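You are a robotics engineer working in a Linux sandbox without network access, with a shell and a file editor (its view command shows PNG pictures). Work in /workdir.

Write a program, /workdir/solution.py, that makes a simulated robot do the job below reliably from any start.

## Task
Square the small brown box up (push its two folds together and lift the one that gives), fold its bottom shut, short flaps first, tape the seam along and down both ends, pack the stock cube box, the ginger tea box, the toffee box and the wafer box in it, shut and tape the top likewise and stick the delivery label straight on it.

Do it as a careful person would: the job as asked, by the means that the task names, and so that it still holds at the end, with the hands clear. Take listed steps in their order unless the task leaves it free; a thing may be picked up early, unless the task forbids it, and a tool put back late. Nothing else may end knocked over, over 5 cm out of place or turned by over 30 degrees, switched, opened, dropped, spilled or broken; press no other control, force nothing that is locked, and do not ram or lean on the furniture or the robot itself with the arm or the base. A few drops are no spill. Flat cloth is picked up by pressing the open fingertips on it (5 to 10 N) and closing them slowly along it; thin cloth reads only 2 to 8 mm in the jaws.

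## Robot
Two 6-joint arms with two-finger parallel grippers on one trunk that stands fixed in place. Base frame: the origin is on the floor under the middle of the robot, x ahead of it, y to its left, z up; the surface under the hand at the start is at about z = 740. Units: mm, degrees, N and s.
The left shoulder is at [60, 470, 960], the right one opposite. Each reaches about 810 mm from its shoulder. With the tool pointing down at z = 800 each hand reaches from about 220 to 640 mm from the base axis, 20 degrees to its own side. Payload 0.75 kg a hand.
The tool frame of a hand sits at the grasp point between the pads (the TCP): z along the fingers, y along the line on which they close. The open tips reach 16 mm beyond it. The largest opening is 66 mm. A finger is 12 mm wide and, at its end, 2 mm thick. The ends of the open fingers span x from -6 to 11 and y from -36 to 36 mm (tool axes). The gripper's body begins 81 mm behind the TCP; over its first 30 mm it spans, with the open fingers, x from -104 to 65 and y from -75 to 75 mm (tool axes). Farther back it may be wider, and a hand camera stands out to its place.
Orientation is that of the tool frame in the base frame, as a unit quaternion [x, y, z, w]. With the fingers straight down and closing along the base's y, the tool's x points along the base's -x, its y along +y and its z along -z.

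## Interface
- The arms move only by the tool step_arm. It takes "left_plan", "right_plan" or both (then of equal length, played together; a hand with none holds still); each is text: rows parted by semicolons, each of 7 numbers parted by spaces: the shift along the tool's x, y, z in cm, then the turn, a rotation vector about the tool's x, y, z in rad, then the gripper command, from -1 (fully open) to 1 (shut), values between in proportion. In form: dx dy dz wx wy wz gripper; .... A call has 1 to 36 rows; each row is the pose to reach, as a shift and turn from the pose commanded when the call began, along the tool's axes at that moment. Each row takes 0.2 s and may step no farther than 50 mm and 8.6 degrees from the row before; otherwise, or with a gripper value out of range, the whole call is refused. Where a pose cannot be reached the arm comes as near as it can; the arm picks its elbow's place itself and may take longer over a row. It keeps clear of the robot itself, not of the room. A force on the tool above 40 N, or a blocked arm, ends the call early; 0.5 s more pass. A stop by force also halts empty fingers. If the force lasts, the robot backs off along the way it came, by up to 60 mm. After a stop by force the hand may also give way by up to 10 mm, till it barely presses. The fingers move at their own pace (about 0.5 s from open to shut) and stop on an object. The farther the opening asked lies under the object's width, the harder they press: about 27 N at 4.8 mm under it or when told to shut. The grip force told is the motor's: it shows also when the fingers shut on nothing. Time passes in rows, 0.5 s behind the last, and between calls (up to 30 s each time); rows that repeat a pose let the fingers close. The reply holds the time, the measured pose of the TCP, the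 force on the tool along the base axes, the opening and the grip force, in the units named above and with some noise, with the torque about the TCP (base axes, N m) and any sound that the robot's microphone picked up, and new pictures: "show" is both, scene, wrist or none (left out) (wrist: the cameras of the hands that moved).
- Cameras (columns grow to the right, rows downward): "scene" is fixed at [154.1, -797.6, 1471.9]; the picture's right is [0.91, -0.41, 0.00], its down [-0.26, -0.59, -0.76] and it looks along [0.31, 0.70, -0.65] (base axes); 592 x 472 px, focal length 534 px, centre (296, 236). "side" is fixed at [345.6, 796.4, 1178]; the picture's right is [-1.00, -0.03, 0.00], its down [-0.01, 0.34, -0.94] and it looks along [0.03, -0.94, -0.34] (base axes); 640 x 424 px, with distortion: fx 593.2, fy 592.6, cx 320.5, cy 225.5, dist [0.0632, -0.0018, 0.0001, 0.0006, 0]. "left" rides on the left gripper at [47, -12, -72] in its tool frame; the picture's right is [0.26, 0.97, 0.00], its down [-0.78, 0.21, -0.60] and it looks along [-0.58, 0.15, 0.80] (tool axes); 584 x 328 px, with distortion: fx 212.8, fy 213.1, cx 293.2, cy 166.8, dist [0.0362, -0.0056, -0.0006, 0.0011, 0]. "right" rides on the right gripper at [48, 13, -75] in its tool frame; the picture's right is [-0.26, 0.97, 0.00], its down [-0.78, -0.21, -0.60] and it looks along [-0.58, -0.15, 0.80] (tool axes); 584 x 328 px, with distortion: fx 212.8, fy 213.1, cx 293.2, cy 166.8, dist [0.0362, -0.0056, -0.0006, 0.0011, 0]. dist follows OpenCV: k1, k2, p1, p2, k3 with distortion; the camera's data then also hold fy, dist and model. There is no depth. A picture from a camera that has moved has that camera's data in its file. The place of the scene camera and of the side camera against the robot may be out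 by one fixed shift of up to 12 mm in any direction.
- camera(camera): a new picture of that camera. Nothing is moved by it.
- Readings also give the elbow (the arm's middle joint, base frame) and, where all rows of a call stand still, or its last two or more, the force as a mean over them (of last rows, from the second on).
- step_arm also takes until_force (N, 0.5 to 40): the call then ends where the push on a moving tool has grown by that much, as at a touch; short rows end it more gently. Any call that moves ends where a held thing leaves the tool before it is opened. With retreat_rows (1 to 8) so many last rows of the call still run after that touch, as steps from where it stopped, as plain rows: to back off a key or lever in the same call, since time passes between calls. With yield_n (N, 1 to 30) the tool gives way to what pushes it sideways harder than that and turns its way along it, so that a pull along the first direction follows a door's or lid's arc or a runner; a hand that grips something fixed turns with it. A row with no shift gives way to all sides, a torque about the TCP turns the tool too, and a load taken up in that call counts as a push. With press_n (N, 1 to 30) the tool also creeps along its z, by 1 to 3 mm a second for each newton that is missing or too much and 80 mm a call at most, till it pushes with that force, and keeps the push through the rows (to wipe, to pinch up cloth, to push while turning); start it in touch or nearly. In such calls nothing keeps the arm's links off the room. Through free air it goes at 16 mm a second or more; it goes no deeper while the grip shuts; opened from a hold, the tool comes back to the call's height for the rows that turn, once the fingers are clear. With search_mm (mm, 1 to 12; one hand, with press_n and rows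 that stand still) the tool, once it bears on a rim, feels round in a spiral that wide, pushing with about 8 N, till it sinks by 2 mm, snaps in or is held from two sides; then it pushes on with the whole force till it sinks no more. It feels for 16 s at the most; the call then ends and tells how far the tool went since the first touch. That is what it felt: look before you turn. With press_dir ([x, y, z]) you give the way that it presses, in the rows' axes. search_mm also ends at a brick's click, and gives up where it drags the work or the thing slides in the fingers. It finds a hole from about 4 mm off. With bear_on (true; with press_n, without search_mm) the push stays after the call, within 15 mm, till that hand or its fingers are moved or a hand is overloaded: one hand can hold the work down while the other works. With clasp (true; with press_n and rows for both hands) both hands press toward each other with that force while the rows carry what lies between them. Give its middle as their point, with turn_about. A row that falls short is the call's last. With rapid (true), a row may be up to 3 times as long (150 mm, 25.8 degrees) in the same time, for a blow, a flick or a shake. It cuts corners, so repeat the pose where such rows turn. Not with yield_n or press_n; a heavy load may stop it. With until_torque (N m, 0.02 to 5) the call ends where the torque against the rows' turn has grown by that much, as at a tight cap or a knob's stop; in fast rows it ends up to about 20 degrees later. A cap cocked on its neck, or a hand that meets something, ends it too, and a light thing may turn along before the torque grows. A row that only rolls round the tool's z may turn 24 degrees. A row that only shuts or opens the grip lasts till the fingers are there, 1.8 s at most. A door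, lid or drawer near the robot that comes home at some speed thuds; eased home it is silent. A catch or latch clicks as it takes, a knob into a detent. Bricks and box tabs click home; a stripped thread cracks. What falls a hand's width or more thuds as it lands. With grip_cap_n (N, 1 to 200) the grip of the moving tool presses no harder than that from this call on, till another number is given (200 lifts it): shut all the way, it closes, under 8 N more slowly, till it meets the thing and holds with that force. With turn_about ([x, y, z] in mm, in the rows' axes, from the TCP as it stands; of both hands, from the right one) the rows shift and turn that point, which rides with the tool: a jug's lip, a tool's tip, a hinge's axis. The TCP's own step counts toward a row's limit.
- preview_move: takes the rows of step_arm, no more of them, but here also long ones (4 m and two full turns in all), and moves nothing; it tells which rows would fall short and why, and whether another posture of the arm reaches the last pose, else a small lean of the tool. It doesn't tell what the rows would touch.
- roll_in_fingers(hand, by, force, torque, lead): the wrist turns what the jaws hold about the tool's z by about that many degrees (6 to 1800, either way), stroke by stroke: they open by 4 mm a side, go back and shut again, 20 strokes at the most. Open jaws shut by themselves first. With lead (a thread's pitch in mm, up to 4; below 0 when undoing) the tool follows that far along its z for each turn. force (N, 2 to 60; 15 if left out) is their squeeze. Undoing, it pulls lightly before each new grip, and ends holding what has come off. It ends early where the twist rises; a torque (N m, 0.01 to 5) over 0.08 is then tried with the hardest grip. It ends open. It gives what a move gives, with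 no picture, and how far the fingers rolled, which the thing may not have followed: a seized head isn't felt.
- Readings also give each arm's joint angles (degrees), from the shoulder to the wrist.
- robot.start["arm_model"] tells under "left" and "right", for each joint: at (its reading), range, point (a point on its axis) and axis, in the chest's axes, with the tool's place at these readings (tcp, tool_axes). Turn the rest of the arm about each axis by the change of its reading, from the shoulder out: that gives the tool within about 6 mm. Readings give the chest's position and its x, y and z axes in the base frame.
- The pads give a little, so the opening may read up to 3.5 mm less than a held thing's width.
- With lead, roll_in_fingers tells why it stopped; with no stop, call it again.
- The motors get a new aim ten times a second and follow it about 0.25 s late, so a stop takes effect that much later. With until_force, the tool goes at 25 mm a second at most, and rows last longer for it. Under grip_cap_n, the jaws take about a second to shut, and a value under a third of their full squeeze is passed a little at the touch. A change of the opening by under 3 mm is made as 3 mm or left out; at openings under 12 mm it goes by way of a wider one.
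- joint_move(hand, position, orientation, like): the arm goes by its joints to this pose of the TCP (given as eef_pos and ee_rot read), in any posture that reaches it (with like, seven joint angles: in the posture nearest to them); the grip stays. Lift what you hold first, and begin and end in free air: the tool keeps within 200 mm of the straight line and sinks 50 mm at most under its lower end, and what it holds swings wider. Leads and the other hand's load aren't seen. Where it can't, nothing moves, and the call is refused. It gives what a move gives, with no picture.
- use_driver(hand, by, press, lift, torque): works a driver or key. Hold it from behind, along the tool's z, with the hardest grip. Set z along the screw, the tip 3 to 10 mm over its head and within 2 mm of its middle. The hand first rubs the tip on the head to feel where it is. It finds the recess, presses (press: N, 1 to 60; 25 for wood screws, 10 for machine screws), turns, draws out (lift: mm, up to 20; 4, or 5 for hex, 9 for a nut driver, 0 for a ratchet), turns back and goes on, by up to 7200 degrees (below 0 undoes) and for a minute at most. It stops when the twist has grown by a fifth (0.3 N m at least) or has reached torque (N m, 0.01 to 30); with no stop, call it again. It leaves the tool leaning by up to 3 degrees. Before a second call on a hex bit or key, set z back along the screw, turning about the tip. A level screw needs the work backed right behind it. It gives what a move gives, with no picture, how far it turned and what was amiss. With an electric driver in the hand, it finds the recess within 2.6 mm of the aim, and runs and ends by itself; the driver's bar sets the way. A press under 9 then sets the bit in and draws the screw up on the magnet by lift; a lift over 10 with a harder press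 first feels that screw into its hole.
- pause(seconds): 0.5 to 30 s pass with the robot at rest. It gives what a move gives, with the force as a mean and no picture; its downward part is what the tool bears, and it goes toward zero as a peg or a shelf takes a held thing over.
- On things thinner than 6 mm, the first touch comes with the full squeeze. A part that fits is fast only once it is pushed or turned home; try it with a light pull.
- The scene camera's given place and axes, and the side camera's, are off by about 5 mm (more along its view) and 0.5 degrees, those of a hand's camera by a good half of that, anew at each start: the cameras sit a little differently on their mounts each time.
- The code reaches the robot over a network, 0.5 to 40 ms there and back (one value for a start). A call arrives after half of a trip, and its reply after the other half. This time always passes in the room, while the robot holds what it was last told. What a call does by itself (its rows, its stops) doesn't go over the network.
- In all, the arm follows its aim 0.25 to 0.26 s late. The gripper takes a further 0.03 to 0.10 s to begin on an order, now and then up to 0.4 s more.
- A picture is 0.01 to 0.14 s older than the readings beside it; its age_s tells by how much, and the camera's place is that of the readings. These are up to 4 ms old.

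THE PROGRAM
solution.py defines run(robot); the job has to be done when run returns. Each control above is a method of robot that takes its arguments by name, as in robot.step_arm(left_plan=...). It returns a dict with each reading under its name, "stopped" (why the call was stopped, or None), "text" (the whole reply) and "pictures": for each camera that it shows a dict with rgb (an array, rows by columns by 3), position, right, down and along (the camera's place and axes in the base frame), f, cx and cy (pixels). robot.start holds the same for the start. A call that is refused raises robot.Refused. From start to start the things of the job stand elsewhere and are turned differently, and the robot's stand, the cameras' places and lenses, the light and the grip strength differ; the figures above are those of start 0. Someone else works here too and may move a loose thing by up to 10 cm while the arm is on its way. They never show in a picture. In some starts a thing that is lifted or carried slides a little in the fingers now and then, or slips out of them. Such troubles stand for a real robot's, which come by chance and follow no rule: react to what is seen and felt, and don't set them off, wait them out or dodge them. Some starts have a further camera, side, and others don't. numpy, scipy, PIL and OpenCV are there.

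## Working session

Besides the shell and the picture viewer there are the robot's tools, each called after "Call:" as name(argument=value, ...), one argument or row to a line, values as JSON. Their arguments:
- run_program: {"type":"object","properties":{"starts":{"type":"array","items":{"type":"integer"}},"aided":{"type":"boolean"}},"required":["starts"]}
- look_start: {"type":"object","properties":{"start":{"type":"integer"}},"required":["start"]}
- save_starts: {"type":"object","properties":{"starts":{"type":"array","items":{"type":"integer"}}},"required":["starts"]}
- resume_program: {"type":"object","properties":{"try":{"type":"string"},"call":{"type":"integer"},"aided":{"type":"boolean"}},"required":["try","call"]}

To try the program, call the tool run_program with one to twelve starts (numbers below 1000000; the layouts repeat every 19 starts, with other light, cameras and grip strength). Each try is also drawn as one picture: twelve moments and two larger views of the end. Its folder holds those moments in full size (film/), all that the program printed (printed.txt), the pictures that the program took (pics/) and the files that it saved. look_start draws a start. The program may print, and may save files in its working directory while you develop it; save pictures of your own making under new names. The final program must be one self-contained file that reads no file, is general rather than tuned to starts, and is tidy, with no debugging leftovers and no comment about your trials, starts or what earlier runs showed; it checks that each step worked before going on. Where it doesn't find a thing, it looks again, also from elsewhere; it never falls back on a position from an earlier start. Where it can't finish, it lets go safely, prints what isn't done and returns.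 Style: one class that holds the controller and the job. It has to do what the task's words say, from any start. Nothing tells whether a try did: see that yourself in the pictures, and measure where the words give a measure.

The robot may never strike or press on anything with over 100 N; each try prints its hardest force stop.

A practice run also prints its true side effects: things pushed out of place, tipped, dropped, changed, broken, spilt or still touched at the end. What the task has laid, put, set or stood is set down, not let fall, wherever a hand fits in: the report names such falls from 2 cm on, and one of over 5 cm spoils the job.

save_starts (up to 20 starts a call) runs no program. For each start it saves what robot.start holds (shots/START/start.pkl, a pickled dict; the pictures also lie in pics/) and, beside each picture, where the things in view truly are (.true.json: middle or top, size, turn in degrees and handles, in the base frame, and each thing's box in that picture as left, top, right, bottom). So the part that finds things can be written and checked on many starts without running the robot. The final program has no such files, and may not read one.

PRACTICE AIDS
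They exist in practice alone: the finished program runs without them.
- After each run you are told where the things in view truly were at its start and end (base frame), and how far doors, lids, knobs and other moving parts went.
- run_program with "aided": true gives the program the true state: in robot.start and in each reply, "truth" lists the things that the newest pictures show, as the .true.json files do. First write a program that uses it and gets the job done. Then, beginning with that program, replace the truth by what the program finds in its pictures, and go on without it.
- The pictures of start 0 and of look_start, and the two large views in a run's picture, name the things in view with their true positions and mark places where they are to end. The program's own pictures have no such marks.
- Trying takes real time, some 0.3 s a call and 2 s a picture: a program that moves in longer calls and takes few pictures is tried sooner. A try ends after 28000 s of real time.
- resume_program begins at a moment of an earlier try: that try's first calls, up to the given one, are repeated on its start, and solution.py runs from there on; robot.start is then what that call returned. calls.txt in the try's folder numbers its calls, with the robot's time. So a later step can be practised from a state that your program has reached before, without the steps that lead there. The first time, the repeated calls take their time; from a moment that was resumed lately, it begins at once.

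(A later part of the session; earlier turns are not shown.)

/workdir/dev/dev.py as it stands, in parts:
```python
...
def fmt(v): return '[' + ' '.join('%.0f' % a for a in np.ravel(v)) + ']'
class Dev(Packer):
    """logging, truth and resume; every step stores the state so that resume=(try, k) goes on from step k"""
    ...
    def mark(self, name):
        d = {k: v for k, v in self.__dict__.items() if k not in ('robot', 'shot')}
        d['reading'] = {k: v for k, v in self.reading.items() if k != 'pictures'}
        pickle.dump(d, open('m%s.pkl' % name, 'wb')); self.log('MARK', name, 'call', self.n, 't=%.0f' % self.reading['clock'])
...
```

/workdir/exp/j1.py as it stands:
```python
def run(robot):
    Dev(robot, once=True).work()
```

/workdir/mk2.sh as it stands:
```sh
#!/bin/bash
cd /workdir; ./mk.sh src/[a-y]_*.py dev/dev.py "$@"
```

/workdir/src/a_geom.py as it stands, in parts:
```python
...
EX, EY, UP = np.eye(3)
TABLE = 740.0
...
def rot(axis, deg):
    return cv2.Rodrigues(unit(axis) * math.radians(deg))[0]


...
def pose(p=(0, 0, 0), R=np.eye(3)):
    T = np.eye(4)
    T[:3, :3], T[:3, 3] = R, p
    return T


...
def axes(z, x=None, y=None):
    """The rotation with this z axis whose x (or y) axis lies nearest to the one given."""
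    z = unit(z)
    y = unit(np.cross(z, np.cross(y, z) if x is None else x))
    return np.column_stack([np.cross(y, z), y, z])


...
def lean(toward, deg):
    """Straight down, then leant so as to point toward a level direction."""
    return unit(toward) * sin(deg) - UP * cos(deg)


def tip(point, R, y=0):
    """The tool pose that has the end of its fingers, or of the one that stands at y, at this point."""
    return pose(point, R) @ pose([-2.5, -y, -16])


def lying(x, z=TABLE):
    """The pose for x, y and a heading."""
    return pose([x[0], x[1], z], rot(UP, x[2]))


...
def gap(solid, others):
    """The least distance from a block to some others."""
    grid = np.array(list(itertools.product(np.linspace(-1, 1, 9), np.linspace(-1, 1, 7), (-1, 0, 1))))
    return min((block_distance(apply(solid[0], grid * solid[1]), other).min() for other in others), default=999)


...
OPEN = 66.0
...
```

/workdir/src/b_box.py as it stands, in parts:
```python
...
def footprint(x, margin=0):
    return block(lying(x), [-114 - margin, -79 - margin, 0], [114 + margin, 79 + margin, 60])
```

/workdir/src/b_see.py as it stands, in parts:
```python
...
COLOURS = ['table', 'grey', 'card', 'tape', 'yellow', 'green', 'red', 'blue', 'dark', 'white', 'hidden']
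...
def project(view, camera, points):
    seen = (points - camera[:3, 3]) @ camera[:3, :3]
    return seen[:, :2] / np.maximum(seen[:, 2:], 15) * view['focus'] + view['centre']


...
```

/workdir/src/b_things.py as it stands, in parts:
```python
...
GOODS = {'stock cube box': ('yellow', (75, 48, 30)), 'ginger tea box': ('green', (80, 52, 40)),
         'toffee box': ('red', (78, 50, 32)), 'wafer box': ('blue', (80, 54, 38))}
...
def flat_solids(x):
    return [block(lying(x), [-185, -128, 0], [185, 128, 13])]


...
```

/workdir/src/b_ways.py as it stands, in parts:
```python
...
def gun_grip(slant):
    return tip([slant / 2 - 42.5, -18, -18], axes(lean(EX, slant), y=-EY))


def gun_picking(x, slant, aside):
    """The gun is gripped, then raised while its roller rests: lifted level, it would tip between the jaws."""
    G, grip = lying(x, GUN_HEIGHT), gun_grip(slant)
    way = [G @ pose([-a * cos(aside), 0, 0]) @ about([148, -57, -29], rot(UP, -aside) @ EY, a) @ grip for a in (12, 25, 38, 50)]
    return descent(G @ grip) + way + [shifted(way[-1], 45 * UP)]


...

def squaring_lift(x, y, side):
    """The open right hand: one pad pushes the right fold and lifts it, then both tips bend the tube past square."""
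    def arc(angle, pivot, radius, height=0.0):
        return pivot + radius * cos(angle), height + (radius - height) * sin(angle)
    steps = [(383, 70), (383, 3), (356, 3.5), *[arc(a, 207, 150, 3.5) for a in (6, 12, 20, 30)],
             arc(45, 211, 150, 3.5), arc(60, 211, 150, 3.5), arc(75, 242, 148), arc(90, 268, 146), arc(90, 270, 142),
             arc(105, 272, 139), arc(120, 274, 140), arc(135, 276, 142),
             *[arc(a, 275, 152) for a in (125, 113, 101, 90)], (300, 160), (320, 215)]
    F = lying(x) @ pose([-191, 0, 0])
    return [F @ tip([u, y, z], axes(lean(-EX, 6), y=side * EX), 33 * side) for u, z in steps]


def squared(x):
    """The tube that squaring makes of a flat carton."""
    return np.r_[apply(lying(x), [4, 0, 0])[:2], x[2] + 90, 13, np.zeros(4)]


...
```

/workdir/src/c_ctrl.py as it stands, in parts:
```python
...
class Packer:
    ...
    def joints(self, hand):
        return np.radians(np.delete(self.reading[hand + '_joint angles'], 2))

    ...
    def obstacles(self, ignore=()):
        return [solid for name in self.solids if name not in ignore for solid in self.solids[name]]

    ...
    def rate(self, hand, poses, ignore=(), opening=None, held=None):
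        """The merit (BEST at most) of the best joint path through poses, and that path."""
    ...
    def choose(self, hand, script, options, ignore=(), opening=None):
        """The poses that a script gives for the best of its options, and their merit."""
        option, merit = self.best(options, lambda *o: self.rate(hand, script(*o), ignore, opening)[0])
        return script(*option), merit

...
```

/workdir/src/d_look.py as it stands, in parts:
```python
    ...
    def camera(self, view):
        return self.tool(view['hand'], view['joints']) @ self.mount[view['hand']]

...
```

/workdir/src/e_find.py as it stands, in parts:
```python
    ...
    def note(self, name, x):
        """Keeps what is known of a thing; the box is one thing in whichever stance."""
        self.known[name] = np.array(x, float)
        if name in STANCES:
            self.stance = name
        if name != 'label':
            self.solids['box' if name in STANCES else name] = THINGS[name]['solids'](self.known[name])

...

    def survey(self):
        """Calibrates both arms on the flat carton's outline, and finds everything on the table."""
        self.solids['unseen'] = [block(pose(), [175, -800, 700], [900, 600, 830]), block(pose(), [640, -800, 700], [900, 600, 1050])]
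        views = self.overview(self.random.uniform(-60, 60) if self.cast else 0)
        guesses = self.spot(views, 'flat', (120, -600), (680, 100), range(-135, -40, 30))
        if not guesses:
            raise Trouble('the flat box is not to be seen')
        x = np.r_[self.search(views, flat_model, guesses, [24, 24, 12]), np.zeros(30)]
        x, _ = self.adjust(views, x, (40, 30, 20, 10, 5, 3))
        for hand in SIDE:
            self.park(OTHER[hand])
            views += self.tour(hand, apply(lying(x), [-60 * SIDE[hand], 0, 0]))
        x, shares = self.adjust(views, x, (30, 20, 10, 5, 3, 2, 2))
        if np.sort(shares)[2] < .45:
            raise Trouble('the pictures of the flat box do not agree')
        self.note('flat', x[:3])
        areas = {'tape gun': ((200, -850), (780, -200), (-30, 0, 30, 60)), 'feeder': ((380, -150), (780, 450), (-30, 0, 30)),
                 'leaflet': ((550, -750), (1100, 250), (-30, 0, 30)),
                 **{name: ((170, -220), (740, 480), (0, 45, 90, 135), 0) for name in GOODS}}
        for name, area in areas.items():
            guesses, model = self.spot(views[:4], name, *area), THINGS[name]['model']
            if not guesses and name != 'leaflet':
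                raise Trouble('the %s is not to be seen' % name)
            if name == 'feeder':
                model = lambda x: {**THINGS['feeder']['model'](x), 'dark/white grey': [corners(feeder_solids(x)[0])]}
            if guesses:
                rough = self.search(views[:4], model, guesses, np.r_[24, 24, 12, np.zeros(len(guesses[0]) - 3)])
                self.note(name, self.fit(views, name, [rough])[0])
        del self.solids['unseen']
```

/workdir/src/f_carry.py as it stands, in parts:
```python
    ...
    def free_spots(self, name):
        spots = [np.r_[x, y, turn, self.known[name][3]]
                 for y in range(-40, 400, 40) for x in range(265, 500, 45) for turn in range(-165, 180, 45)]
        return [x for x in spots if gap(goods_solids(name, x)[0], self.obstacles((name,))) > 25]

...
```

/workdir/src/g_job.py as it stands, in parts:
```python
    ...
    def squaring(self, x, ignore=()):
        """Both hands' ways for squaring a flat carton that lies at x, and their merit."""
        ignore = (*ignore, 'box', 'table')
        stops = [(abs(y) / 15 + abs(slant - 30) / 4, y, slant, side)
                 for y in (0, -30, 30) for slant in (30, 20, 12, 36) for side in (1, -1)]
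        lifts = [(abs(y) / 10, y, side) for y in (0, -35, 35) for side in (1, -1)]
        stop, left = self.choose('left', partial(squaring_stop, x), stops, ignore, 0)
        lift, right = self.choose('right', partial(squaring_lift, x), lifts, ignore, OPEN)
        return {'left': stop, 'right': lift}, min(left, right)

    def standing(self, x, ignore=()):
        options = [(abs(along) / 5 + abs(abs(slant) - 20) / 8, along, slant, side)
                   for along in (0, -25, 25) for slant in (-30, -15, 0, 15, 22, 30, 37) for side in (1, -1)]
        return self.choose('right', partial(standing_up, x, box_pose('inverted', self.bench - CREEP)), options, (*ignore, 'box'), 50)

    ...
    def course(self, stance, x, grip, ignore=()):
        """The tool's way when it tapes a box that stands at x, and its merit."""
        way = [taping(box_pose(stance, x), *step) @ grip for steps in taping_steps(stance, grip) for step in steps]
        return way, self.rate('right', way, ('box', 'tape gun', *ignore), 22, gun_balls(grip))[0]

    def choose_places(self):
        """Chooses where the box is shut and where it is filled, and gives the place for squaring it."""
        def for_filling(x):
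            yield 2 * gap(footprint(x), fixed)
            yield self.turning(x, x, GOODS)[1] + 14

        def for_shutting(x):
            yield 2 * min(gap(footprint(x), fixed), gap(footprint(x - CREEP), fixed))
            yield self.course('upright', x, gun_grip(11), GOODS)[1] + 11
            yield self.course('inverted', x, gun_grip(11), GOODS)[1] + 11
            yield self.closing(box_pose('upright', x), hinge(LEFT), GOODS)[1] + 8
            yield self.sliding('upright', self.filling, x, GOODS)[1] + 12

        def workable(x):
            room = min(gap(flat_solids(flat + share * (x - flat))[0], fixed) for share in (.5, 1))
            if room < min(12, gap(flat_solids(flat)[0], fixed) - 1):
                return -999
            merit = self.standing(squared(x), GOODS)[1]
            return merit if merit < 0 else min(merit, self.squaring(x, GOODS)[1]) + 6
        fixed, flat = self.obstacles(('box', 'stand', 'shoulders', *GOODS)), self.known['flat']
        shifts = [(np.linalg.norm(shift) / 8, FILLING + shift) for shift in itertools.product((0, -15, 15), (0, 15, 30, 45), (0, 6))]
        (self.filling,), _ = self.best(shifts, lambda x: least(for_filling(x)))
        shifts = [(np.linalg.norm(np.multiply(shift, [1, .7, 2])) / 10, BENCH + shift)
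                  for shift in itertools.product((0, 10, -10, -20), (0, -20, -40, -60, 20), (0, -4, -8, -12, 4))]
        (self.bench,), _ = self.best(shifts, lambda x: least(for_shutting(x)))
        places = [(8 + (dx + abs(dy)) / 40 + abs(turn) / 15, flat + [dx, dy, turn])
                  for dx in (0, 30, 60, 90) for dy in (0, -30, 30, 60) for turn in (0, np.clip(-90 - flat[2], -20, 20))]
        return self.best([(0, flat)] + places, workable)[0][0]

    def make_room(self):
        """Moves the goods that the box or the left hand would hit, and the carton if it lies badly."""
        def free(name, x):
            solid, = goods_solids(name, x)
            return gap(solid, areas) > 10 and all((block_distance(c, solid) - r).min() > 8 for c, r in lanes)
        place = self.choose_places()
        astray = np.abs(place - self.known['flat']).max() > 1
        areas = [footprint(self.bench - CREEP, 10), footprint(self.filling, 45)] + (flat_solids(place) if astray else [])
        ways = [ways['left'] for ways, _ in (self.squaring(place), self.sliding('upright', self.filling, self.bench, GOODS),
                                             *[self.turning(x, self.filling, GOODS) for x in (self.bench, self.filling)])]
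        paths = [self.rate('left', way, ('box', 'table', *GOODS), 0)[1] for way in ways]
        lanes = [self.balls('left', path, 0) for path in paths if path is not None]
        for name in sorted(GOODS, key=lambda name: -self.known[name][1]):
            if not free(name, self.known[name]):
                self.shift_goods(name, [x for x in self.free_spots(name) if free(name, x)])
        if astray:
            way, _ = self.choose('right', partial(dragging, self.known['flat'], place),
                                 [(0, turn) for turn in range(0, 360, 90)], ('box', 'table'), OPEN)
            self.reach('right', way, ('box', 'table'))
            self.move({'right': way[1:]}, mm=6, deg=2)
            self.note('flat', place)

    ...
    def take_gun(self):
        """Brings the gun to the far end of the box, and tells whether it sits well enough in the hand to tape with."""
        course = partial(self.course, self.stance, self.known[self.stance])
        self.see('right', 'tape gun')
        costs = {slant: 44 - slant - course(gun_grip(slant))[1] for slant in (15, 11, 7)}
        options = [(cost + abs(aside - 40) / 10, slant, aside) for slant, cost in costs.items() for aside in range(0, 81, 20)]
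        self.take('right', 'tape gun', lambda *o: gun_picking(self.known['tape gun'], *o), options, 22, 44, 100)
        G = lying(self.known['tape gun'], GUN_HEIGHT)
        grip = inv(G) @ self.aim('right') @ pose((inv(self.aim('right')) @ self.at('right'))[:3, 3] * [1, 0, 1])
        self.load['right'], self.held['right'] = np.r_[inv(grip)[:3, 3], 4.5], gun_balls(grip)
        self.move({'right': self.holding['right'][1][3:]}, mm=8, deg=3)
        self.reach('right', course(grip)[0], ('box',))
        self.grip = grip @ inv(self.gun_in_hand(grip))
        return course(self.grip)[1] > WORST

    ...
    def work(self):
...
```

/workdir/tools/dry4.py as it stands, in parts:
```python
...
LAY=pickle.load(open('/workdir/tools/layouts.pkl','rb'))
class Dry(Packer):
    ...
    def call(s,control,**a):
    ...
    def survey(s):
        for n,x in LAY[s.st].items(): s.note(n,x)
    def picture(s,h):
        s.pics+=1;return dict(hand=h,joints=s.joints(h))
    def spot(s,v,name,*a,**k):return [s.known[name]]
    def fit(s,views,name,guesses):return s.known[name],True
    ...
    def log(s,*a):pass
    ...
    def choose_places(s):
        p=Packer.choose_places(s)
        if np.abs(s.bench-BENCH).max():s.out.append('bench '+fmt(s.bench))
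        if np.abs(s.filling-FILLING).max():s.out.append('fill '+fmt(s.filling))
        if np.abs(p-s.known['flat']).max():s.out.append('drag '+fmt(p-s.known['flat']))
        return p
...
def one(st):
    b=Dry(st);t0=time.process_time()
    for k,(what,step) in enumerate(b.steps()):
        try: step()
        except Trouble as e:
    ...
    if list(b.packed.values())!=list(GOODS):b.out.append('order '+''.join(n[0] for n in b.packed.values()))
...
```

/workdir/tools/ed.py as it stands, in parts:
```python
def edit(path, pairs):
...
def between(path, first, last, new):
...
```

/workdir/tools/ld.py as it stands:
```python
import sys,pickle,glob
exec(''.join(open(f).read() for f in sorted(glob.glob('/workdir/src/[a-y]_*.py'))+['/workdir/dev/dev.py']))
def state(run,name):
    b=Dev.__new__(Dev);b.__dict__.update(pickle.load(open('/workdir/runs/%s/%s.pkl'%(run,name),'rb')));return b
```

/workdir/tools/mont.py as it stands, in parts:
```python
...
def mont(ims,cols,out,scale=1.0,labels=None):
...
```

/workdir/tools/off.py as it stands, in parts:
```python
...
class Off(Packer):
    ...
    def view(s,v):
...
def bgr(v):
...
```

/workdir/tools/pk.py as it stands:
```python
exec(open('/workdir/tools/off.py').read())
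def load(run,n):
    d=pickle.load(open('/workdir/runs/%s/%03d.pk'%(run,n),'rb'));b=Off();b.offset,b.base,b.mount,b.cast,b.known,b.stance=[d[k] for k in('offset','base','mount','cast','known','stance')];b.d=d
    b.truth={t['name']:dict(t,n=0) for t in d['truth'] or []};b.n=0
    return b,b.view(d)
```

```bash
cd /workdir && python3 - <<'E'
import pickle,numpy as np,glob,re
L=pickle.load(open('tools/layouts.pkl','rb'));got={}
for r in sorted(glob.glob('runs/0[456]*_start*')):
    st=int(r.split('start')[1])%19
    if st in got or not glob.glob(r+'/m0.pkl'):continue
    for f in sorted(glob.glob(r+'/*.pk'))[:26]:
        g=[t for t in pickle.load(open(f,'rb')).get('truth') or [] if t['name']=='red tape gun']
        if g: got[st]=np.r_[g[0]['centre'][:2],g[0]['yaw']];break
for st,x in got.items(): L[st]['tape gun']=x
print(sorted(got));pickle.dump(L,open('tools/layouts.pkl','wb'))
E
cat tools/ed.py; cat > /tmp/c5.py <<'E'
exec(open('/workdir/tools/dry4.py').read().split("def one(")[0])
def stop2(x, y, slant, side, turn):
    F = lying(x) @ pose([-185, 0, 0])
    steps = [(-14, 55, slant), (-12, -2, slant), (-5, 8, slant), (26, 14, 36), (45, 27, 43), (14, 32, 43), (-75, 125, 43)]
    return [F @ tip([u, y, z], rot(EX,turn) @ axes(lean(EX, a), x=side * EY)) for u, z, a in steps]
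for st in (2,6,11,13,17,18,3):
    b=Dry(st);b.survey();b.choose_places();x=b.known['flat'];ig=(*GOODS,'box','table')
    print(st,fmt(x),'stand %.0f'%b.standing(squared(x),GOODS)[1],'lift %.0f'%b.rate('right',b.squaring(x,GOODS)[0]['right'],ig,OPEN)[0],'room %.0f'%gap(flat_solids(x)[0],b.obstacles(('box',*GOODS))))
    for turn in (0,10,20,30):
        print('   ',turn,' | '.join(' '.join('%3d'%max(-99,*[b.rate('left',stop2(x,y,sl,s,turn),ig,0)[0] for s in (1,-1)]) for sl in (20,30,36)) for y in (0,-20,-40)))
E
python3 /tmp/c5.py
```

```text
[0, 1, 2, 4, 5, 6, 7, 8, 9, 10, 11, 12, 16, 17]
def edit(path, pairs):
    s = open(path).read()
    for a, b in pairs:
        assert s.count(a) == 1, (path, a[:60], s.count(a))
        s = s.replace(a, b)
    open(path, 'w').write(s)
def between(path, first, last, new):
    s = open(path).read(); i = s.index(first); j = s.index(last, i) if last else len(s)
    open(path, 'w').write(s[:i] + new + s[j:])
2 [358 -272 -112] stand 25 lift 26 room -5
    0 -99 -99 -99 | -99 -99 -99 | -99 -99 -99
    10 -99 -99 -99 |  -3  -3  -3 |  15  15  15
    20   0   0   0 |  16  16  16 |  20  20  19
    30  16  15  16 |  19  19  19 |  22  22  22
6 [325 -264 -115] stand 25 lift 26 room -44
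    0 -99 -99 -99 | -99 -99 -99 |  -5  -2 -42
    10 -99 -99 -99 | -18 -26 -66 |  10  12   0
    20 -68 -63 -73 |  -5  -2 -37 |  18  19  16
    30 -52 -33 -69 |  10  10  -4 |  24  24  25
11 [377 -166 -107] stand 25 lift 25 room 25
    0 -85 -99 -99 | -85 -80 -86 | -59 -70 -63
    10 -77 -93 -99 | -74 -75 -75 | -40 -48 -54
    20 -78 -70 -90 | -77 -70 -70 | -19 -13 -54
    30 -78 -74 -75 | -76 -51 -71 | -13  -8 -42
13 [393 -308 -106] stand 26 lift 26 room 43
    0 -99 -99 -99 | -99 -99 -99 | -99 -99 -99
    10 -99 -99 -99 | -99 -99 -99 | -99 -99 -99
    20 -99 -99 -99 | -99 -99 -99 |   0   2   2
    30 -99 -99 -99 |  -1   0   0 |  15  15  15
17 [419 -205 -124] stand 26 lift 25 room 34
    0 -99 -99 -99 | -99 -99 -99 | -99 -99 -99
    10 -99 -99 -99 | -99 -99 -99 | -99 -99 -99
    20 -99 -99 -99 | -99 -99 -99 | -99 -99 -99
    30 -99 -99 -99 | -99 -99 -99 | -69 -90 -99
18 [396 -244 -91] stand 26 lift 26 room 55
    0  19  20  20 |  22  23  22 |  24  25  25
    10  23  23  23 |  26  25  25 |  26  26  26
    20  25  25  24 |  25  25  21 |  22  22  19
    30 -99 -99 -99 | -99 -99 -99 |  15  15  16
3 [347 -191 -97] stand 26 lift 26 room 21
    0  26  26  25 |  26  25  25 |  26  25  25
    10  26  25  25 |  26  25  25 |  26  25  25
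    20  25  23  25 |  23  21  23 |  21  19  22
    30 -99 -99  21 |  16 -99  22 |  18  16  23
```

```bash
cd /workdir && ./lg 060_start25 178 196 | cut -c1-200 | grep -v '^fit'; ./lg 060_start21 80 90 | grep -E 'make_room|SAW'; ./lg 059_start1 46 72 | grep -E 'square:' | cut -c1-210
```

```text
178 shift_goods/put:1196 L [279 45 767] e[-1 1 -1] F[1 1 3] w48.5 toffe [261 43 756] y-166 t0
179 put/jaws:1198 L [279 44 765] e[0 1 -2] F[0 -1 1] g0
180 shift_goods/put:1199 L [279 45 875] e[0 1 -3] F[1 0 -2]
182 square/make_room:1364 R [326 -282 766] e[-6 1 -45] F[1 1 4]
> 182 stopped in row 11 (right hand): the force on the tool passed its limit at 46 N (the readings are from after the stop)
TROUBLE 182 square the box Trouble('stopped in row 11 (right hand): the force on the tool passed its limit at 46 N (the readings are from after the stop)
184 let_go:1693 R [328 -281 864] e[2 1 9] F[-1 0 -3]
SAW flat [334 -266 -114] error [9 -2 0]
190 square/make_room:1364 R [335 -283 819] e[2 0 8] F[-1 0 -3]
SAW flat [334 -267 -115] error [9 -3 0]
TROUBLE 192 square the box Trouble('the left hand cannot get at its work') ['square:1372', 'together:1262', 'reach:903']
194 let_go/jaws:1689 L [299 445 1087] e[-1 -5 -3] F[2 -1 1] g0
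SAW flat [373 -286 -107] error [3 0 0]
84 square/make_room:1364 R [371 -305 807] e[-2 -1 -4] F[0 1 -4] small [393 -220 742] y-106 t0
SAW flat [377 -293 -105] error [4 -1 1]
57 square:1363 L [339 1 754] e[-1 -1 2] F[-4 5 6] R [469 -343 762] e[-1 -2 0] F[1 0 2] w65.8 small [368 -128 745] y-64 t2
58 square:1364 R [460 -325 762] e[2 -8 -1] F[7 -4 0] small [362 -115 746] y-64 t2 toffe [429 62 756] y164 t0
59 square:1365 R [457 -316 835] e[7 -17 -1] F[4 -9 -1] lw 14 small [362 -115 757] y-64 t4
60 square:1366 R [432 -261 891] e[4 -7 2] F[1 -4 1] lw 61 small [363 -117 746] y-64 t2
61 square:1367 L [359 -40 765] e[-4 7 -14] F[-1 5 -2] R [424 -240 917] e[4 -3 12] F[0 -3 9] w65.8 lw 92 small [384 -157 752] y-64 t6
62 square:1368 R [424 -239 917] e[3 0 16] F[-3 -4 23] w65.8
63 square:1369 L [309 63 872] e[-2 2 -5] F[1 -3 -2] lw 85 small [384 -156 742] y-64 t0 stock [300 84 755] y11 t0
64 square:1370 R [434 -269 923] e[-1 -1 -3] F[0 1 -2] lw 77 small [393 -178 742] y-64 t0
65 square:1370 R [441 -286 971] e[-2 -1 -4] F[0 0 -2] lw 76
```

```bash
cd /workdir && python3 - <<'E'
exec(open('tools/ed.py').read())
edit('tools/dry4.py',[("        for n,x in LAY[s.st].items(): s.note(n,x)\n","""        for n,x in LAY[s.st].items(): s.note(n,x)
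        taken = np.array([s.known[name][:2] for name in (*GOODS, 'feeder')] + [s.known['flat'][:2] - [85, 0]])
        s.table = max(taken[:, 0].min(), 255), taken[:, 1].max()
""")])
edit('src/g_job.py',[("self.pressing('right', -UP) < 0","self.pressing('right', -UP) < 2")])
E
./mk2.sh exp/j1.py && T=1 timeout 570 python3 tools/dry4.py 2>&1 | tail -22 | cut -c1-420
```

```text
0 t1091 n374 p69 cpu21 | drag 130 [-28 28]->[466 -245 -54]; tof->[475 23]; plan:1208 r m4(e2 c134); r tap[15, 76, -15]; gun 22s cpu0.1; put:1231 r m2(e2 c92); gun 22s cpu0.2; plan:1208 r m5(e2 c134); gun 21s cpu0.1; gun 23s cpu0.1
1 t1034 n355 p66 cpu17 | tof->[469 110]; r tap[15, 76, -30]; gun 20s cpu0.1; gun 25s cpu0.1; gun 28s cpu0.2
2 t1066 n359 p67 cpu20 | drag -130 [-49 49]->[345 -231 -95]; sto->[273 61]; r tap[15, 76, -15]; gun 22s cpu0.1; gun 33s cpu0.2; r waf[24, 28, -1]; gun 26s cpu0.1
3 t1050 n353 p66 cpu22 | fill [355 -220 0]; gun 24s cpu0.1; gun 27s cpu0.1; l sto[12, -9, -1]; gun 22s cpu0.1
4 t1061 n354 p67 cpu26 | bench [355 -135 -30]; fill [370 -205 0]; drag -130 [28 28]->[415 -202 -95]; tof->[302 50]; gun 24s cpu0.1; gun 23s cpu0.1; put:1231 l m-13(e-2 c31); gun 27s cpu0.2
5 t1021 n341 p64 cpu20 | fill [355 -220 0]; gun 22s cpu0.1; gun 24s cpu0.1; gun 26s cpu0.1; gun 28s cpu0.2
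6 t1136 n382 p70 cpu18 | bench [365 -135 -26]; drag -130 [-28 28]->[317 -243 -105]; sto->[255 67]; tof->[435 172]; r tap[15, 76, -30]; gun 21s cpu0.1; gun 24s cpu0.1; slide-turn_over; gun 22s cpu0.1; gun 23s cpu0.1
7 t1005 n338 p64 cpu17 | r tap[15, 76, -15]; gun 20s cpu0.1; gun 23s cpu0.1; gun 21s cpu0.1; gun 26s cpu0.2
8 t1106 n384 p70 cpu18 | bench [365 -135 -26]; l tof[0, 9, 1]; tof->[390 113]; sto->[255 43]; gun 20s cpu0.1; gun 28s cpu0.2; turn_over:1462 l m4(e4 c3); gun 26s cpu0.1; slide-peel
9 t187 n70 p13 cpu3 | sto->[327 61]; plan:1208 r m-999; ERR shut and tape its bottom: the right hand cannot get at its work ['seal:1682', 'tape:1631', 'take_gun:1609']; order 
10 t1 n1 p1 cpu2 | fill [370 -220 0]; drag -130 [28 28]->[405 -201 -82]; ERR square the box: there is no free spot for the wafer box ['square:1422', 'lay_out:1412', 'make_room:1404']; order 
11 t1059 n362 p67 cpu31 | fill [355 -190 0]; drag -130 [-40 0]->[359 -170 -97]; gin->[435 294]; r tap[11, 76, 0]; gun 20s cpu0.1; gun 24s cpu0.2; gun 24s cpu0.1
12 t1014 n343 p64 cpu15 | fill [370 -220 0]; sto->[282 67]; r tap[15, 76, -15]; gun 21s cpu0.1; gun 24s cpu0.1; gun 22s cpu0.1
13 t1075 n362 p67 cpu18 | drag -130 [-71 71]->[373 -242 -84]; tof->[453 6]; sto->[408 111]; r tap[15, 76, -45]; gun 20s cpu0.1; gun 22s cpu0.1; gun 26s cpu0.1
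14 t1050 n358 p66 cpu23 | fill [355 -205 0]; gun 22s cpu0.1; gun 24s cpu0.1; l tof[24, 9, -1]; gun 19s cpu0.1; gun 29s cpu0.1
15 t1080 n372 p69 cpu18 | bench [365 -135 -26]; fill [370 -220 0]; drag -130 [40 0]->[306 -267 -86]; sto->[255 37]; tof->[480 142]; r tap[15, 76, -30]; gun 25s cpu0.1; gun 24s cpu0.1; gun 20s cpu0.1; gun 27s cpu0.1
16 t31 n14 p3 cpu2 | gin->[312 103]; ERR square the box: there is no free spot for the wafer box ['square:1422', 'lay_out:1412', 'make_room:1404']; order 
17 t22 n14 p3 cpu3 | drag -130 [-71 71]->[401 -155 -99]; tof->[361 100]; ERR square the box: there is no free spot for the stock cube box ['square:1422', 'lay_out:1412', 'make_room:1404']; order 
18 t992 n336 p64 cpu15 | sto->[311 48]; r tap[15, 76, -30]; gun 20s cpu0.1; gun 26s cpu0.1; gun 26s cpu0.2
```

```bash
cd /workdir && cat > /tmp/c6.py <<'E'
exec(open('/workdir/tools/pk.py').read())
ims=[]
for run in ('045_start17','045_start9','052_start4','052_start10','053_start12','054_start0','054_start5','059_start1','060_start7','060_start21','060_start25','060_start27','060_start30','060_start35'):
    m=state(run,'m1');b=Off();b.offset,b.base,b.mount,b.cast=m.offset,m.base,m.mount,m.cast
    D=[pickle.load(open(f,'rb')) for f in sorted(glob.glob('/workdir/runs/%s/*.pk'%run))[:4]]
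    V=[b.view(d) for d in D]
    X,Y=np.meshgrid(np.arange(700,100,-5.),np.arange(560,-700,-5.),indexing='ij');P=np.stack([X,Y,X*0+740],-1).reshape(-1,3)
    votes=0;seen=0
    for v in V:
        px=project(v,b.camera(v),P);c=map_coordinates(v['colours'],px.T[::-1],order=0,cval=10).reshape(X.shape)
        votes=votes+(c==0);seen=seen+(c!=10)
    im=np.zeros(X.shape+(3,),np.uint8)
    for v in V[::-1]:
        px=project(v,b.camera(v),P).reshape(*X.shape,2).astype('f');c=cv2.remap(v['colours'],px,None,0,borderValue=10);im[c!=10]=cv2.remap(bgr(v),px,None,1)[c!=10]
    top=cv2.morphologyEx((votes>.6*seen).astype(np.uint8),cv2.MORPH_OPEN,np.ones((7,7)))
    cv2.drawContours(im,cv2.findContours(top,cv2.RETR_LIST,1)[0],-1,(0,255,255));cv2.polylines(im,[cv2.convexHull(cv2.findNonZero(top))],True,(0,0,255));ims.append(im)
mont(ims,5,'/workdir/view/a.png',1.15)
E
python3 /tmp/c6.py
```

```text
(no output)
```

View /workdir/view/a.png

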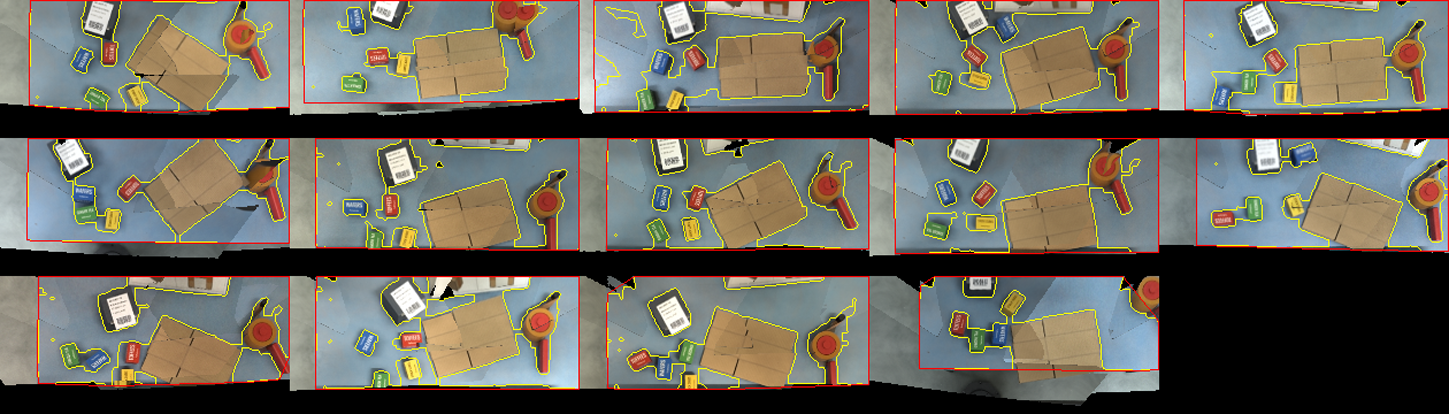

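```bash
cd /workdir && cat > /tmp/e.py <<'E'
exec(open('tools/ed.py').read())
between('src/e_find.py',"        taken = np.array(",None,"")
edit('src/e_find.py',[("""    def survey(self):""","""    def table_edges(self, views):
        \"\"\"How near to the robot and how far to the left the table top reaches.\"\"\"
        grid, hidden = np.mgrid[150:700:5, -600:560:5, TABLE:TABLE + 1].reshape(3, -1).T, COLOURS.index('hidden')
        colours = np.array([map_coordinates(view['colours'], project(view, self.camera(view), grid).T[::-1], order=0, cval=hidden)
                            for view in views])
        top = grid[(colours == COLOURS.index('table')).sum(0) > .6 * (colours != hidden).sum(0)]
        return np.percentile(top[:, 0], 1), np.percentile(top[:, 1], 99)

    def survey(self):"""),("        self.note('flat', x[:3])\n","        self.note('flat', x[:3])\n        self.table = self.table_edges(views[:4])\n")])
between('src/f_carry.py','        """Free places for','        return [x for x in spots',"""        spots = [np.r_[x, y, turn, self.known[name][3]] for y in np.arange(-40, self.table[1] - 50, 40)
                 for x in np.arange(max(self.table[0] + 38, 265), 510, 45) for turn in range(-165, 180, 45)]
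""")
between('tools/dry4.py',"        taken = np.array(","    def picture","        s.table={9:(250,490),0:(245,435),16:(300,335),18:(245,400),2:(215,395),6:(222,390),13:(210,340),15:(210,400)}.get(s.st,(210,440))\n")
edit('src/b_ways.py',[("def gun_picking(x, slant, aside, turn):","def gun_picking(x, slant, aside, turn, nearer):"),("gripped, turned, and","gripped, drawn round, and"),
 ("lying(x + [0, 0, turn], GUN","lying(x + [-nearer, 0, turn], GUN")])
edit('src/g_job.py',[("""- turn / 5, slant, aside, turn)
                   for slant, cost in costs.items() for aside in (76, 60) for turn in (0, -15, -30, -45, -60)]""","""- turn / 8 + nearer / 15, slant, aside, turn, nearer)
                   for slant, cost in costs.items() for aside in (76, 60) for turn in (0, -20, -40) for nearer in (0, 50, 100)]"""),
 ("costs = {slant: 44 - slant - course(gun_grip(slant))[1] for","costs = {slant: 38 - slant - course(gun_grip(slant))[1] for"),
 ("drags = [(far / 20,","drags = [(4 + far / 20,"),("(2 if pull.any() else 12)","(2 if pull.any() else 8)"),
 ("self.table[0] + 60","self.table[0] + 105"),
 ("footprint(self.filling, 45), *flat_solids(place)]\n","footprint(self.filling, 45)]\n        areas += flat_solids(place) if np.abs(place - self.known['flat']).max() > 1 else []\n"),
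 ("            yield 2 * gap(footprint(x), fixed)\n","            yield min(2 * gap(footprint(x), fixed), (x[0] - self.table[0]) / 2 - 25)\n"),
 ("            yield self.course('upright', x, gun_grip(11)","            yield (x[0] - self.table[0]) / 2 - 27\n            yield self.course('upright', x, gun_grip(11)"),
 ("product((0, -15, 15), (0, 15","product((0, -15, 15, 30), (0, 15"),("product((0, 10, -10, -20),","product((0, 10, -10, 20, -20, 30),")])
E
python3 /tmp/e.py && ./mk2.sh exp/j1.py && timeout 570 python3 tools/dry4.py 2>&1 | tail -22 | cut -c1-420
```

```text
0 t1070 n371 p69 cpu23 | drag 130 [-28 28]->[466 -245 -54]; tof->[463 40]; r tap[15, 76, -20, 0]
1 t1003 n342 p64 cpu17 | r tap[15, 76, -20, 0]
2 t1059 n359 p67 cpu19 | drag -130 [-49 49]->[345 -231 -95]; sto->[265 80]; r tap[15, 76, -20, 0]; r waf[24, 28, -1]
3 t1052 n353 p66 cpu21 | fill [355 -220 0]; r tap[15, 76, 0, 0]; l sto[12, -9, -1]
4 t1045 n354 p67 cpu25 | bench [355 -135 -30]; fill [370 -205 0]; drag -130 [28 28]->[415 -202 -95]; tof->[265 40]; r tap[15, 76, 0, 0]
5 t1021 n341 p64 cpu18 | fill [355 -220 0]; r tap[15, 76, 0, 0]
6 t1113 n380 p70 cpu19 | bench [365 -135 -26]; drag 130 [100 0]->[374 -252 -92]; sto->[490 200]; tof->[265 40]; r tap[15, 76, -40, 0]; slide-turn_over
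7 t1020 n339 p64 cpu16 | r tap[15, 76, -20, 100]
8 t1106 n384 p70 cpu18 | bench [365 -135 -26]; l tof[0, 9, 1]; tof->[400 120]; sto->[265 40]; r tap[15, 76, 0, 0]; turn_over:1470 l m4(e4 c3); slide-peel
9 t1054 n360 p66 cpu16 | sto->[288 80]; r tap[15, 76, 0, 100]
10 t1 n1 p1 cpu2 | fill [370 -220 0]; drag -130 [28 28]->[405 -201 -82]; ERR square the box: there is no free spot for the wafer box ['square:1430', 'lay_out:1420', 'make_room:1412']; order 
11 t1074 n365 p67 cpu33 | fill [400 -190 6]; drag -130 [-40 0]->[359 -170 -97]; gin->[490 320]; r tap[11, 76, 0, 0]
12 t1027 n343 p64 cpu15 | fill [370 -220 0]; sto->[265 40]; r tap[15, 76, 0, 0]
13 t1060 n358 p67 cpu18 | drag -130 [-71 71]->[373 -242 -84]; tof->[400 40]; sto->[400 160]; r tap[15, 76, -40, 0]
14 t1068 n359 p66 cpu24 | fill [355 -205 0]; r tap[15, 76, 0, 0]; l tof[24, 9, -1]
15 t1082 n372 p69 cpu19 | bench [365 -135 -26]; fill [370 -220 0]; drag -130 [40 0]->[306 -267 -86]; sto->[265 40]; tof->[490 120]; r tap[15, 76, -20, 0]
16 t1069 n367 p68 cpu33 | bench [395 -135 -26]; fill [400 -235 6]; waf->[383 200]; r tap[15, 76, -40, 100]; turn_over:1470 l m5(e3 c10); r sto[36, 28, 1]
17 t1051 n365 p69 cpu20 | drag -130 [-71 71]->[401 -155 -99]; tof->[400 120]; sto->[490 280]; r tap[15, 76, -20, 0]
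18 t1003 n337 p64 cpu14 | sto->[283 40]; r tap[15, 76, -40, 50]
```

```bash
cd /workdir && cat > /tmp/e.py <<'E'
exec(open('tools/ed.py').read())
edit('src/b_ways.py',[("def squaring_lift(x, side)","def squaring_lift(x, y, side)"),("tip([u, 0, z], axes(lean(-EX, 6)","tip([u, y, z], axes(lean(-EX, 6)")])
edit('src/g_job.py',[("        lift, right = self.choose('right', partial(squaring_lift, x), [(0, 1), (0, -1)],","        lifts = [(abs(y) / 10, y, side) for y in (0, -35, 35) for side in (1, -1)]\n        lift, right = self.choose('right', partial(squaring_lift, x), lifts,")])
edit('tools/dry4.py',[("o!=[15,76,0]","o[:2]!=[15,76]")])
E
python3 /tmp/e.py && ./mk2.sh exp/j1.py && timeout 570 python3 tools/dry4.py 0 4 10 15 2 6 11 13 17 16 2>&1 | tail -22 | cut -c1-420
cat > exp/e40.py <<'E'
def run(robot):
    b = Dev(robot, resume=('060_start7', 3), last=3, once=True)
    b.work()
    b.take_gun()
    b.mark('far')
    for k in range(12):
        b.call('pause', seconds=15)
        b.log('   J', np.round(np.degrees(b.joints('right') - b.wanted['right']), 1))
        if b.pressing('right', UP) > 25: break
E
./mk2.sh exp/e40.py
```

```text
0 t1070 n371 p69 cpu23 | drag 130 [-28 28]->[466 -245 -54]; tof->[463 40]
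4 t1036 n349 p66 cpu23 | bench [355 -135 -30]; fill [370 -205 0]
10 t1013 n337 p64 cpu16 | fill [370 -220 0]
15 t1082 n372 p69 cpu19 | bench [365 -135 -26]; fill [370 -220 0]; drag -130 [40 0]->[306 -267 -86]; sto->[265 40]; tof->[490 120]
2 t1059 n359 p67 cpu19 | drag -130 [-49 49]->[345 -231 -95]; sto->[265 80]; r waf[24, 28, -1]
6 t1113 n380 p70 cpu19 | bench [365 -135 -26]; drag 130 [100 0]->[374 -252 -92]; sto->[490 200]; tof->[265 40]; slide-turn_over
11 t1074 n365 p67 cpu33 | fill [400 -190 6]; drag -130 [-40 0]->[359 -170 -97]; gin->[490 320]; r tap[11, 76, 0, 0]
13 t1060 n358 p67 cpu19 | drag -130 [-71 71]->[373 -242 -84]; tof->[400 40]; sto->[400 160]
17 t1051 n365 p69 cpu20 | drag -130 [-71 71]->[401 -155 -99]; tof->[400 120]; sto->[490 280]
16 t1069 n367 p68 cpu32 | bench [395 -135 -26]; fill [400 -235 6]; waf->[383 200]; turn_over:1471 l m5(e3 c10); r sto[36, 28, 1]
```

Call:
resume_program(
  try="060_start7",
  call=75,
  aided=true,
)

```text
start 7: the program crashed; ended at 412 s after 72 calls; force stops 0; side effects: order carton back bottom is still touched; order carton front bottom is still touched; order gun is still touched; picture: runs/061_start7/film.png
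truly, at the start (base frame, mm): small brown box middle [319.0, -153.0, 742.0], turned -80.0 degrees; stock cube box middle [330.0, 60.0, 755.0], turned -93.0 degrees; small brown box inside top [275.0, -161.0, 818.0], turned -80.0 degrees; ginger tea box middle [304.0, 259.0, 760.0], turned 74.0 degrees; toffee box middle [448.0, 64.0, 756.0], turned -40.0 degrees; wafer box middle [456.0, 219.0, 759.0], turned 21.0 degrees; delivery label middle [598.0, 136.0, 815.0], turned -113.0 degrees; small brown box left wall middle [313.0, -118.0, 748.0], turned to 2.0 degrees (shut 90.0, open 0.0); small brown box left top flap middle [397.0, -103.0, 748.0], turned to 0.0 degrees (shut 90.0, open 0.0); small brown box left bottom flap middle [229.0, -133.0, 748.0], turned to 0.0 degrees (shut 90.0, open 0.0); small brown box front top flap middle [407.0, -137.0, 742.0], turned to 0.0 degrees (shut 90.0, open 0.0); small brown box front bottom flap middle [232.0, -169.0, 742.0], turned to 0.0 degrees (shut 90.0, open 0.0); small brown box back wall middle [346.0, -300.0, 751.0], turned to 178.0 degrees (shut 90.0, open 0.0); small brown box back top flap middle [433.0, -285.0, 751.0], turned to 0.0 degrees (shut 90.0, open 0.0); label feeder middle [622.0, 126.0, 777.0], turned -113.0 degrees; small brown box back bottom flap middle [258.0, -316.0, 751.0], turned to 0.0 degrees (shut 90.0, open 0.0)
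truly, at the end (base frame, mm): small brown box middle [367.0, -52.0, 866.0], turned 159.0 degrees; stock cube box middle [331.0, 55.0, 755.0], turned -93.0 degrees; small brown box inside top [340.0, -124.0, 911.0], turned 159.0 degrees; ginger tea box middle [304.0, 259.0, 760.0], turned 74.0 degrees; toffee box middle [448.0, 64.0, 756.0], turned -40.0 degrees; wafer box middle [456.0, 219.0, 759.0], turned 21.0 degrees; delivery label middle [598.0, 136.0, 815.0], turned -113.0 degrees; small brown box front bottom flap middle [354.0, -87.0, 917.0], turned to 90.3 degrees (shut 90.0, open 0.0); small brown box back bottom flap middle [326.0, -160.0, 917.0], turned to 90.3 degrees (shut 90.0, open 0.0); small brown box right bottom flap middle [271.0, -97.0, 913.0], turned to 90.0 degrees (shut 90.0, open 0.0); red tape gun middle [471.0, -315.0, 1104.0], turned 95.0 degrees; small brown box left bottom flap middle [409.0, -150.0, 913.0], turned to 90.0 degrees (shut 90.0, open 0.0); small brown box back wall middle [313.0, -195.0, 866.0], turned to 90.2 degrees (shut 90.0, open 0.0); small brown box right wall middle [235.0, -84.0, 866.0], turned to 89.8 degrees (shut 90.0, open 0.0); small brown box left wall middle [445.0, -163.0, 866.0], turned to 89.8 degrees (shut 90.0, open 0.0); small brown box front top flap middle [367.0, -53.0, 778.0], turned to 1.8 degrees (shut 90.0, open 0.0)
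truly, parts that move: small brown box left wall turns from 90 (shut) to 0 (open) degrees: 2 at the start, 2 to 92.2 on the way, 89.8 at the end; small brown box left top flap turns from 90 (shut) to 0 (open) degrees: 0 at the start, 0 to 0 on the way, -0 at the end; small brown box left bottom flap turns from 90 (shut) to 0 (open) degrees: 0 at the start, 0 to 125.6 on the way, 90 at the end; small brown box front top flap turns from 90 (shut) to 0 (open) degrees: 0 at the start, -0.7 to 1.8 on the way, 1.8 at the end; small brown box front bottom flap turns from 90 (shut) to 0 (open) degrees: 0 at the start, -1.6 to 90.3 on the way, 90.3 at the end; small brown box back wall turns from 90 (shut) to 0 (open) degrees: 178 at the start, 87.8 to 178 on the way, 90.2 at the end; small brown box back top flap turns from 90 (shut) to 0 (open) degrees: 0 at the start, -0.8 to 1.9 on the way, -0.1 at the end; small brown box back bottom flap turns from 90 (shut) to 0 (open) degrees: 0 at the start, -4.3 to 90.3 on the way, 90.3 at the end
Could not shut and tape its bottom: it found no way there; nothing moved.
Traceback (most recent call last):
  File "solution.py", line 1928, in run
    b.take_gun()
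    ~~~~~~~~~~^^
  File "solution.py", line 1623, in take_gun
    self.reach('right', course(grip)[0], ('box',))
    ~~~~~~~~~~^^^^^^^^^^^^^^^^^^^^^^^^^^^^^^^^^^^^
  File "solution.py", line 944, in reach
    self.travel(hand, path[0])
    ~~~~~~~~~~~^^^^^^^^^^^^^^^
  File "solution.py", line 927, in travel
    self.jump(hand, after)
    ~~~~~~~~~^^^^^^^^^^^^^
  File "solution.py", line 874, in jump
    self.call('joint_move', hand=hand, position=T[:3, 3].tolist(), like=np.insert(np.degrees(aim), 2, 0).tolist(),
    ~~~~~~~~~^^^^^^^^^^^^^^^^^^^^^^^^^^^^^^^^^^^^^^^^^^^^^^^^^^^^^^^^^^^^^^^^^^^^^^^^^^^^^^^^^^^^^^^^^^^^^^^^^^^^^
  File "solution.py", line 1845, in call
    r = Packer.call(self, control, **a); moved = []
  File "solution.py", line 842, in call
    reply = getattr(self.robot, control)(**arguments)
Refused: it found no way there; nothing moved
```

```bash
cd /workdir && grep -B1 -A1 jump runs/061_start7/log.txt | sed -E 's/ ([a-z_]+\/)*([a-z_]+:)/ \2/' | cut -c1-150 | head -20; ./lg 061_start7 122 150 xxx | cut -c1-170 | grep -v ^fit
```

```text
92 travel:944 t=256 | R [349 -119 1286] e[1 1 -2] F[-2 -2 -1] w66.0 |
93 jump:927 t=257 | R [396 -130 1285] e[-4 -3 3] F[-2 -4 -1] w66.0 |
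94 travel:944 t=261 | R [356 -166 1039] e[-0 0 2] F[-2 -4 -2] w66.0 |
--
104 travel:944 t=286 | R [161 -142 1450] e[0 -1 -0] F[-1 -3 -2] w0.0 |
105 jump:927 t=287 | R [136 -88 1433] e[-1 -5 2] F[-2 -3 -2] w0.0 |
106 travel:944 t=294 | R [350 -224 1042] e[-1 -0 4] F[-2 -4 -2] w0.0 |
--
129 travel:944 t=365 | R [477 -317 1150] e[1 0 -1] F[5 0 -2] w21.8 | | red t [468 -318 1107] y104 t91
TROUBLE 130 shut and tape its bottom Refused('it found no way there; nothing moved') ['seal:1691', 'tape:1640', 'take_gun:1623', 'reach:944', 'travel:
132 travel:1115 t=367 | R [478 -318 1151] e[1 1 -1] F[2 -0 0] w66.0 |
133 jump:927 t=372 | R [493 -376 1145] e[1 -0 -3] F[0 0 0] w66.0 |
134 travel:1115 t=378 | R [486 -442 911] e[1 -0 4] F[-4 -1 -1] w66.0 | | red t [449 -403 769] y20 t0
123 take_gun/take:1227 R [479 -500 765] e[0 -1 0] F[0 -1 2] w43.9
124 take/jaws:1228 R [480 -500 765] e[1 -1 0] F[-1 0 4] w21.8 g22
125 tape/take_gun:1622 R [420 -559 828] e[0 0 1] F[-4 3 -2] w21.8 red t [453 -540 834] y29 t65
126 tape/take_gun:1622 R [421 -562 885] e[-2 0 -2] F[-1 1 -7] w21.8 red t [455 -546 890] y33 t79
127 reach/travel:944 R [486 -289 1117] e[-1 0 -3] F[4 -1 -5] w21.8 red t [450 -279 1141] y134 t75
128 reach/travel:944 R [478 -314 1152] e[1 1 -1] F[5 0 -2] w21.8 red t [468 -315 1108] y105 t91
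129 reach/travel:944 R [477 -317 1150] e[1 0 -1] F[5 0 -2] w21.8 red t [468 -318 1107] y104 t91
TROUBLE 130 shut and tape its bottom Refused('it found no way there; nothing moved') ['seal:1691', 'tape:1640', 'take_gun:1623', 'reach:944', 'travel:927', 'jump:874', 'c
132 see/travel:1115 R [478 -318 1151] e[1 1 -1] F[2 0 0]
133 travel/jump:927 R [493 -376 1145] e[1 0 -3] F[0 0 0]
134 see/travel:1115 R [486 -442 911] e[1 0 4] F[-4 -1 -1] red t [449 -403 769] y20 t0
SAW tape gun [451 -397 20] error [2 6 0]
136 reach/travel:944 R [422 -428 880] e[3 0 4] F[4 0 0] w43.9
SAW tape gun [452 -396 20] error [3 7 0]
138 reach/travel:944 R [422 -428 880] e[3 -1 4] F[0 1 -1] w43.9
139 take_gun/take:1224 R [422 -427 812] e[3 1 4] F[1 0 2] w43.9
140 take/settle:1225 R [419 -427 807] e[0 0 0] F[1 1 2] w43.9
142 take_gun/take:1227 R [417 -429 765] e[-2 -1 -1] F[0 0 1] w43.9
143 take/jaws:1228 R [417 -429 765] e[-2 -1 -1] F[-1 0 3] w22.1 g22
144 take_gun:1622 R [461 -493 886] e[0 -3 -2] F[0 0 -6] w21.8 red t [497 -473 890] y36 t80
145 reach/travel:944 R [408 -408 1077] e[0 0 -2] F[1 0 -7] w21.8 red t [370 -392 1099] y128 t72
146 reach/travel:944 R [477 -317 1151] e[0 1 -1] F[1 2 -5] w21.8 red t [471 -315 1104] y95 t96
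```

```bash
cd /workdir && python3 - <<'E'
import pickle,numpy as np
for n in (504,507,529,531):
    d=pickle.load(open('runs/060_start27/%d.pk'%n,'rb'));print(n,np.degrees(d['q']['right']).round())
E
./lg 061_start7 100 122 | cut -c1-170 | grep -v ^fit
```

```text
504 [ 57. -36. 117.  -4.  79.  -0.]
507 [ 56. -10. 107.  68.   1.  12.]
529 [ 58. -59. 142. 157. -52.  86.]
531 [ 54. -31. 120.  96.  -1.  83.]
100 shut/fold_in:1575 L [357 -139 925] e[1 -1 6] F[-5 10 4] fbf 89 rbf 90
101 shut/fold_in:1576 L [342 92 1075] e[2 -2 -4] F[4 -3 0] fbf 42 rbf 84 small [368 -57 866] y160 t90
102 see/travel:1115 R [151 -259 1117] e[1 0 2] F[0 2 4] ftf 1
SAW inverted [340 -121 -20 3 85 45 85 -2] error [1 7 0]
107 shut/fold:1543 R [350 -224 1006] e[-1 -1 3] F[0 2 2]
108 shut/fold:1544 R [374 -161 936] e[2 2 9] F[2 2 6] bbf 88 btf -1 fbf 36 lw 90 rbf 90 small [368 -51 866] y159 t90
110 seal/shut:1592 L [327 -112 936] e[5 -9 41] F[2 -2 21] bbf 90 fbf 90
111 seal/shut:1594 R [353 -220 1027] e[0 0 0] F[0 0 -3]
SAW inverted [341 -120 -21 0 90 90 90 91] error [1 4 0]
SAW tape gun [512 -469 20] error [3 6 -1]
SAW tape gun [512 -468 20] error [3 7 -1]
120 take_gun/take:1224 R [479 -500 810] e[0 0 2] F[1 0 2] w43.9
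121 take/settle:1225 R [480 -500 808] e[1 -1 0] F[1 -1 2] w43.9
```

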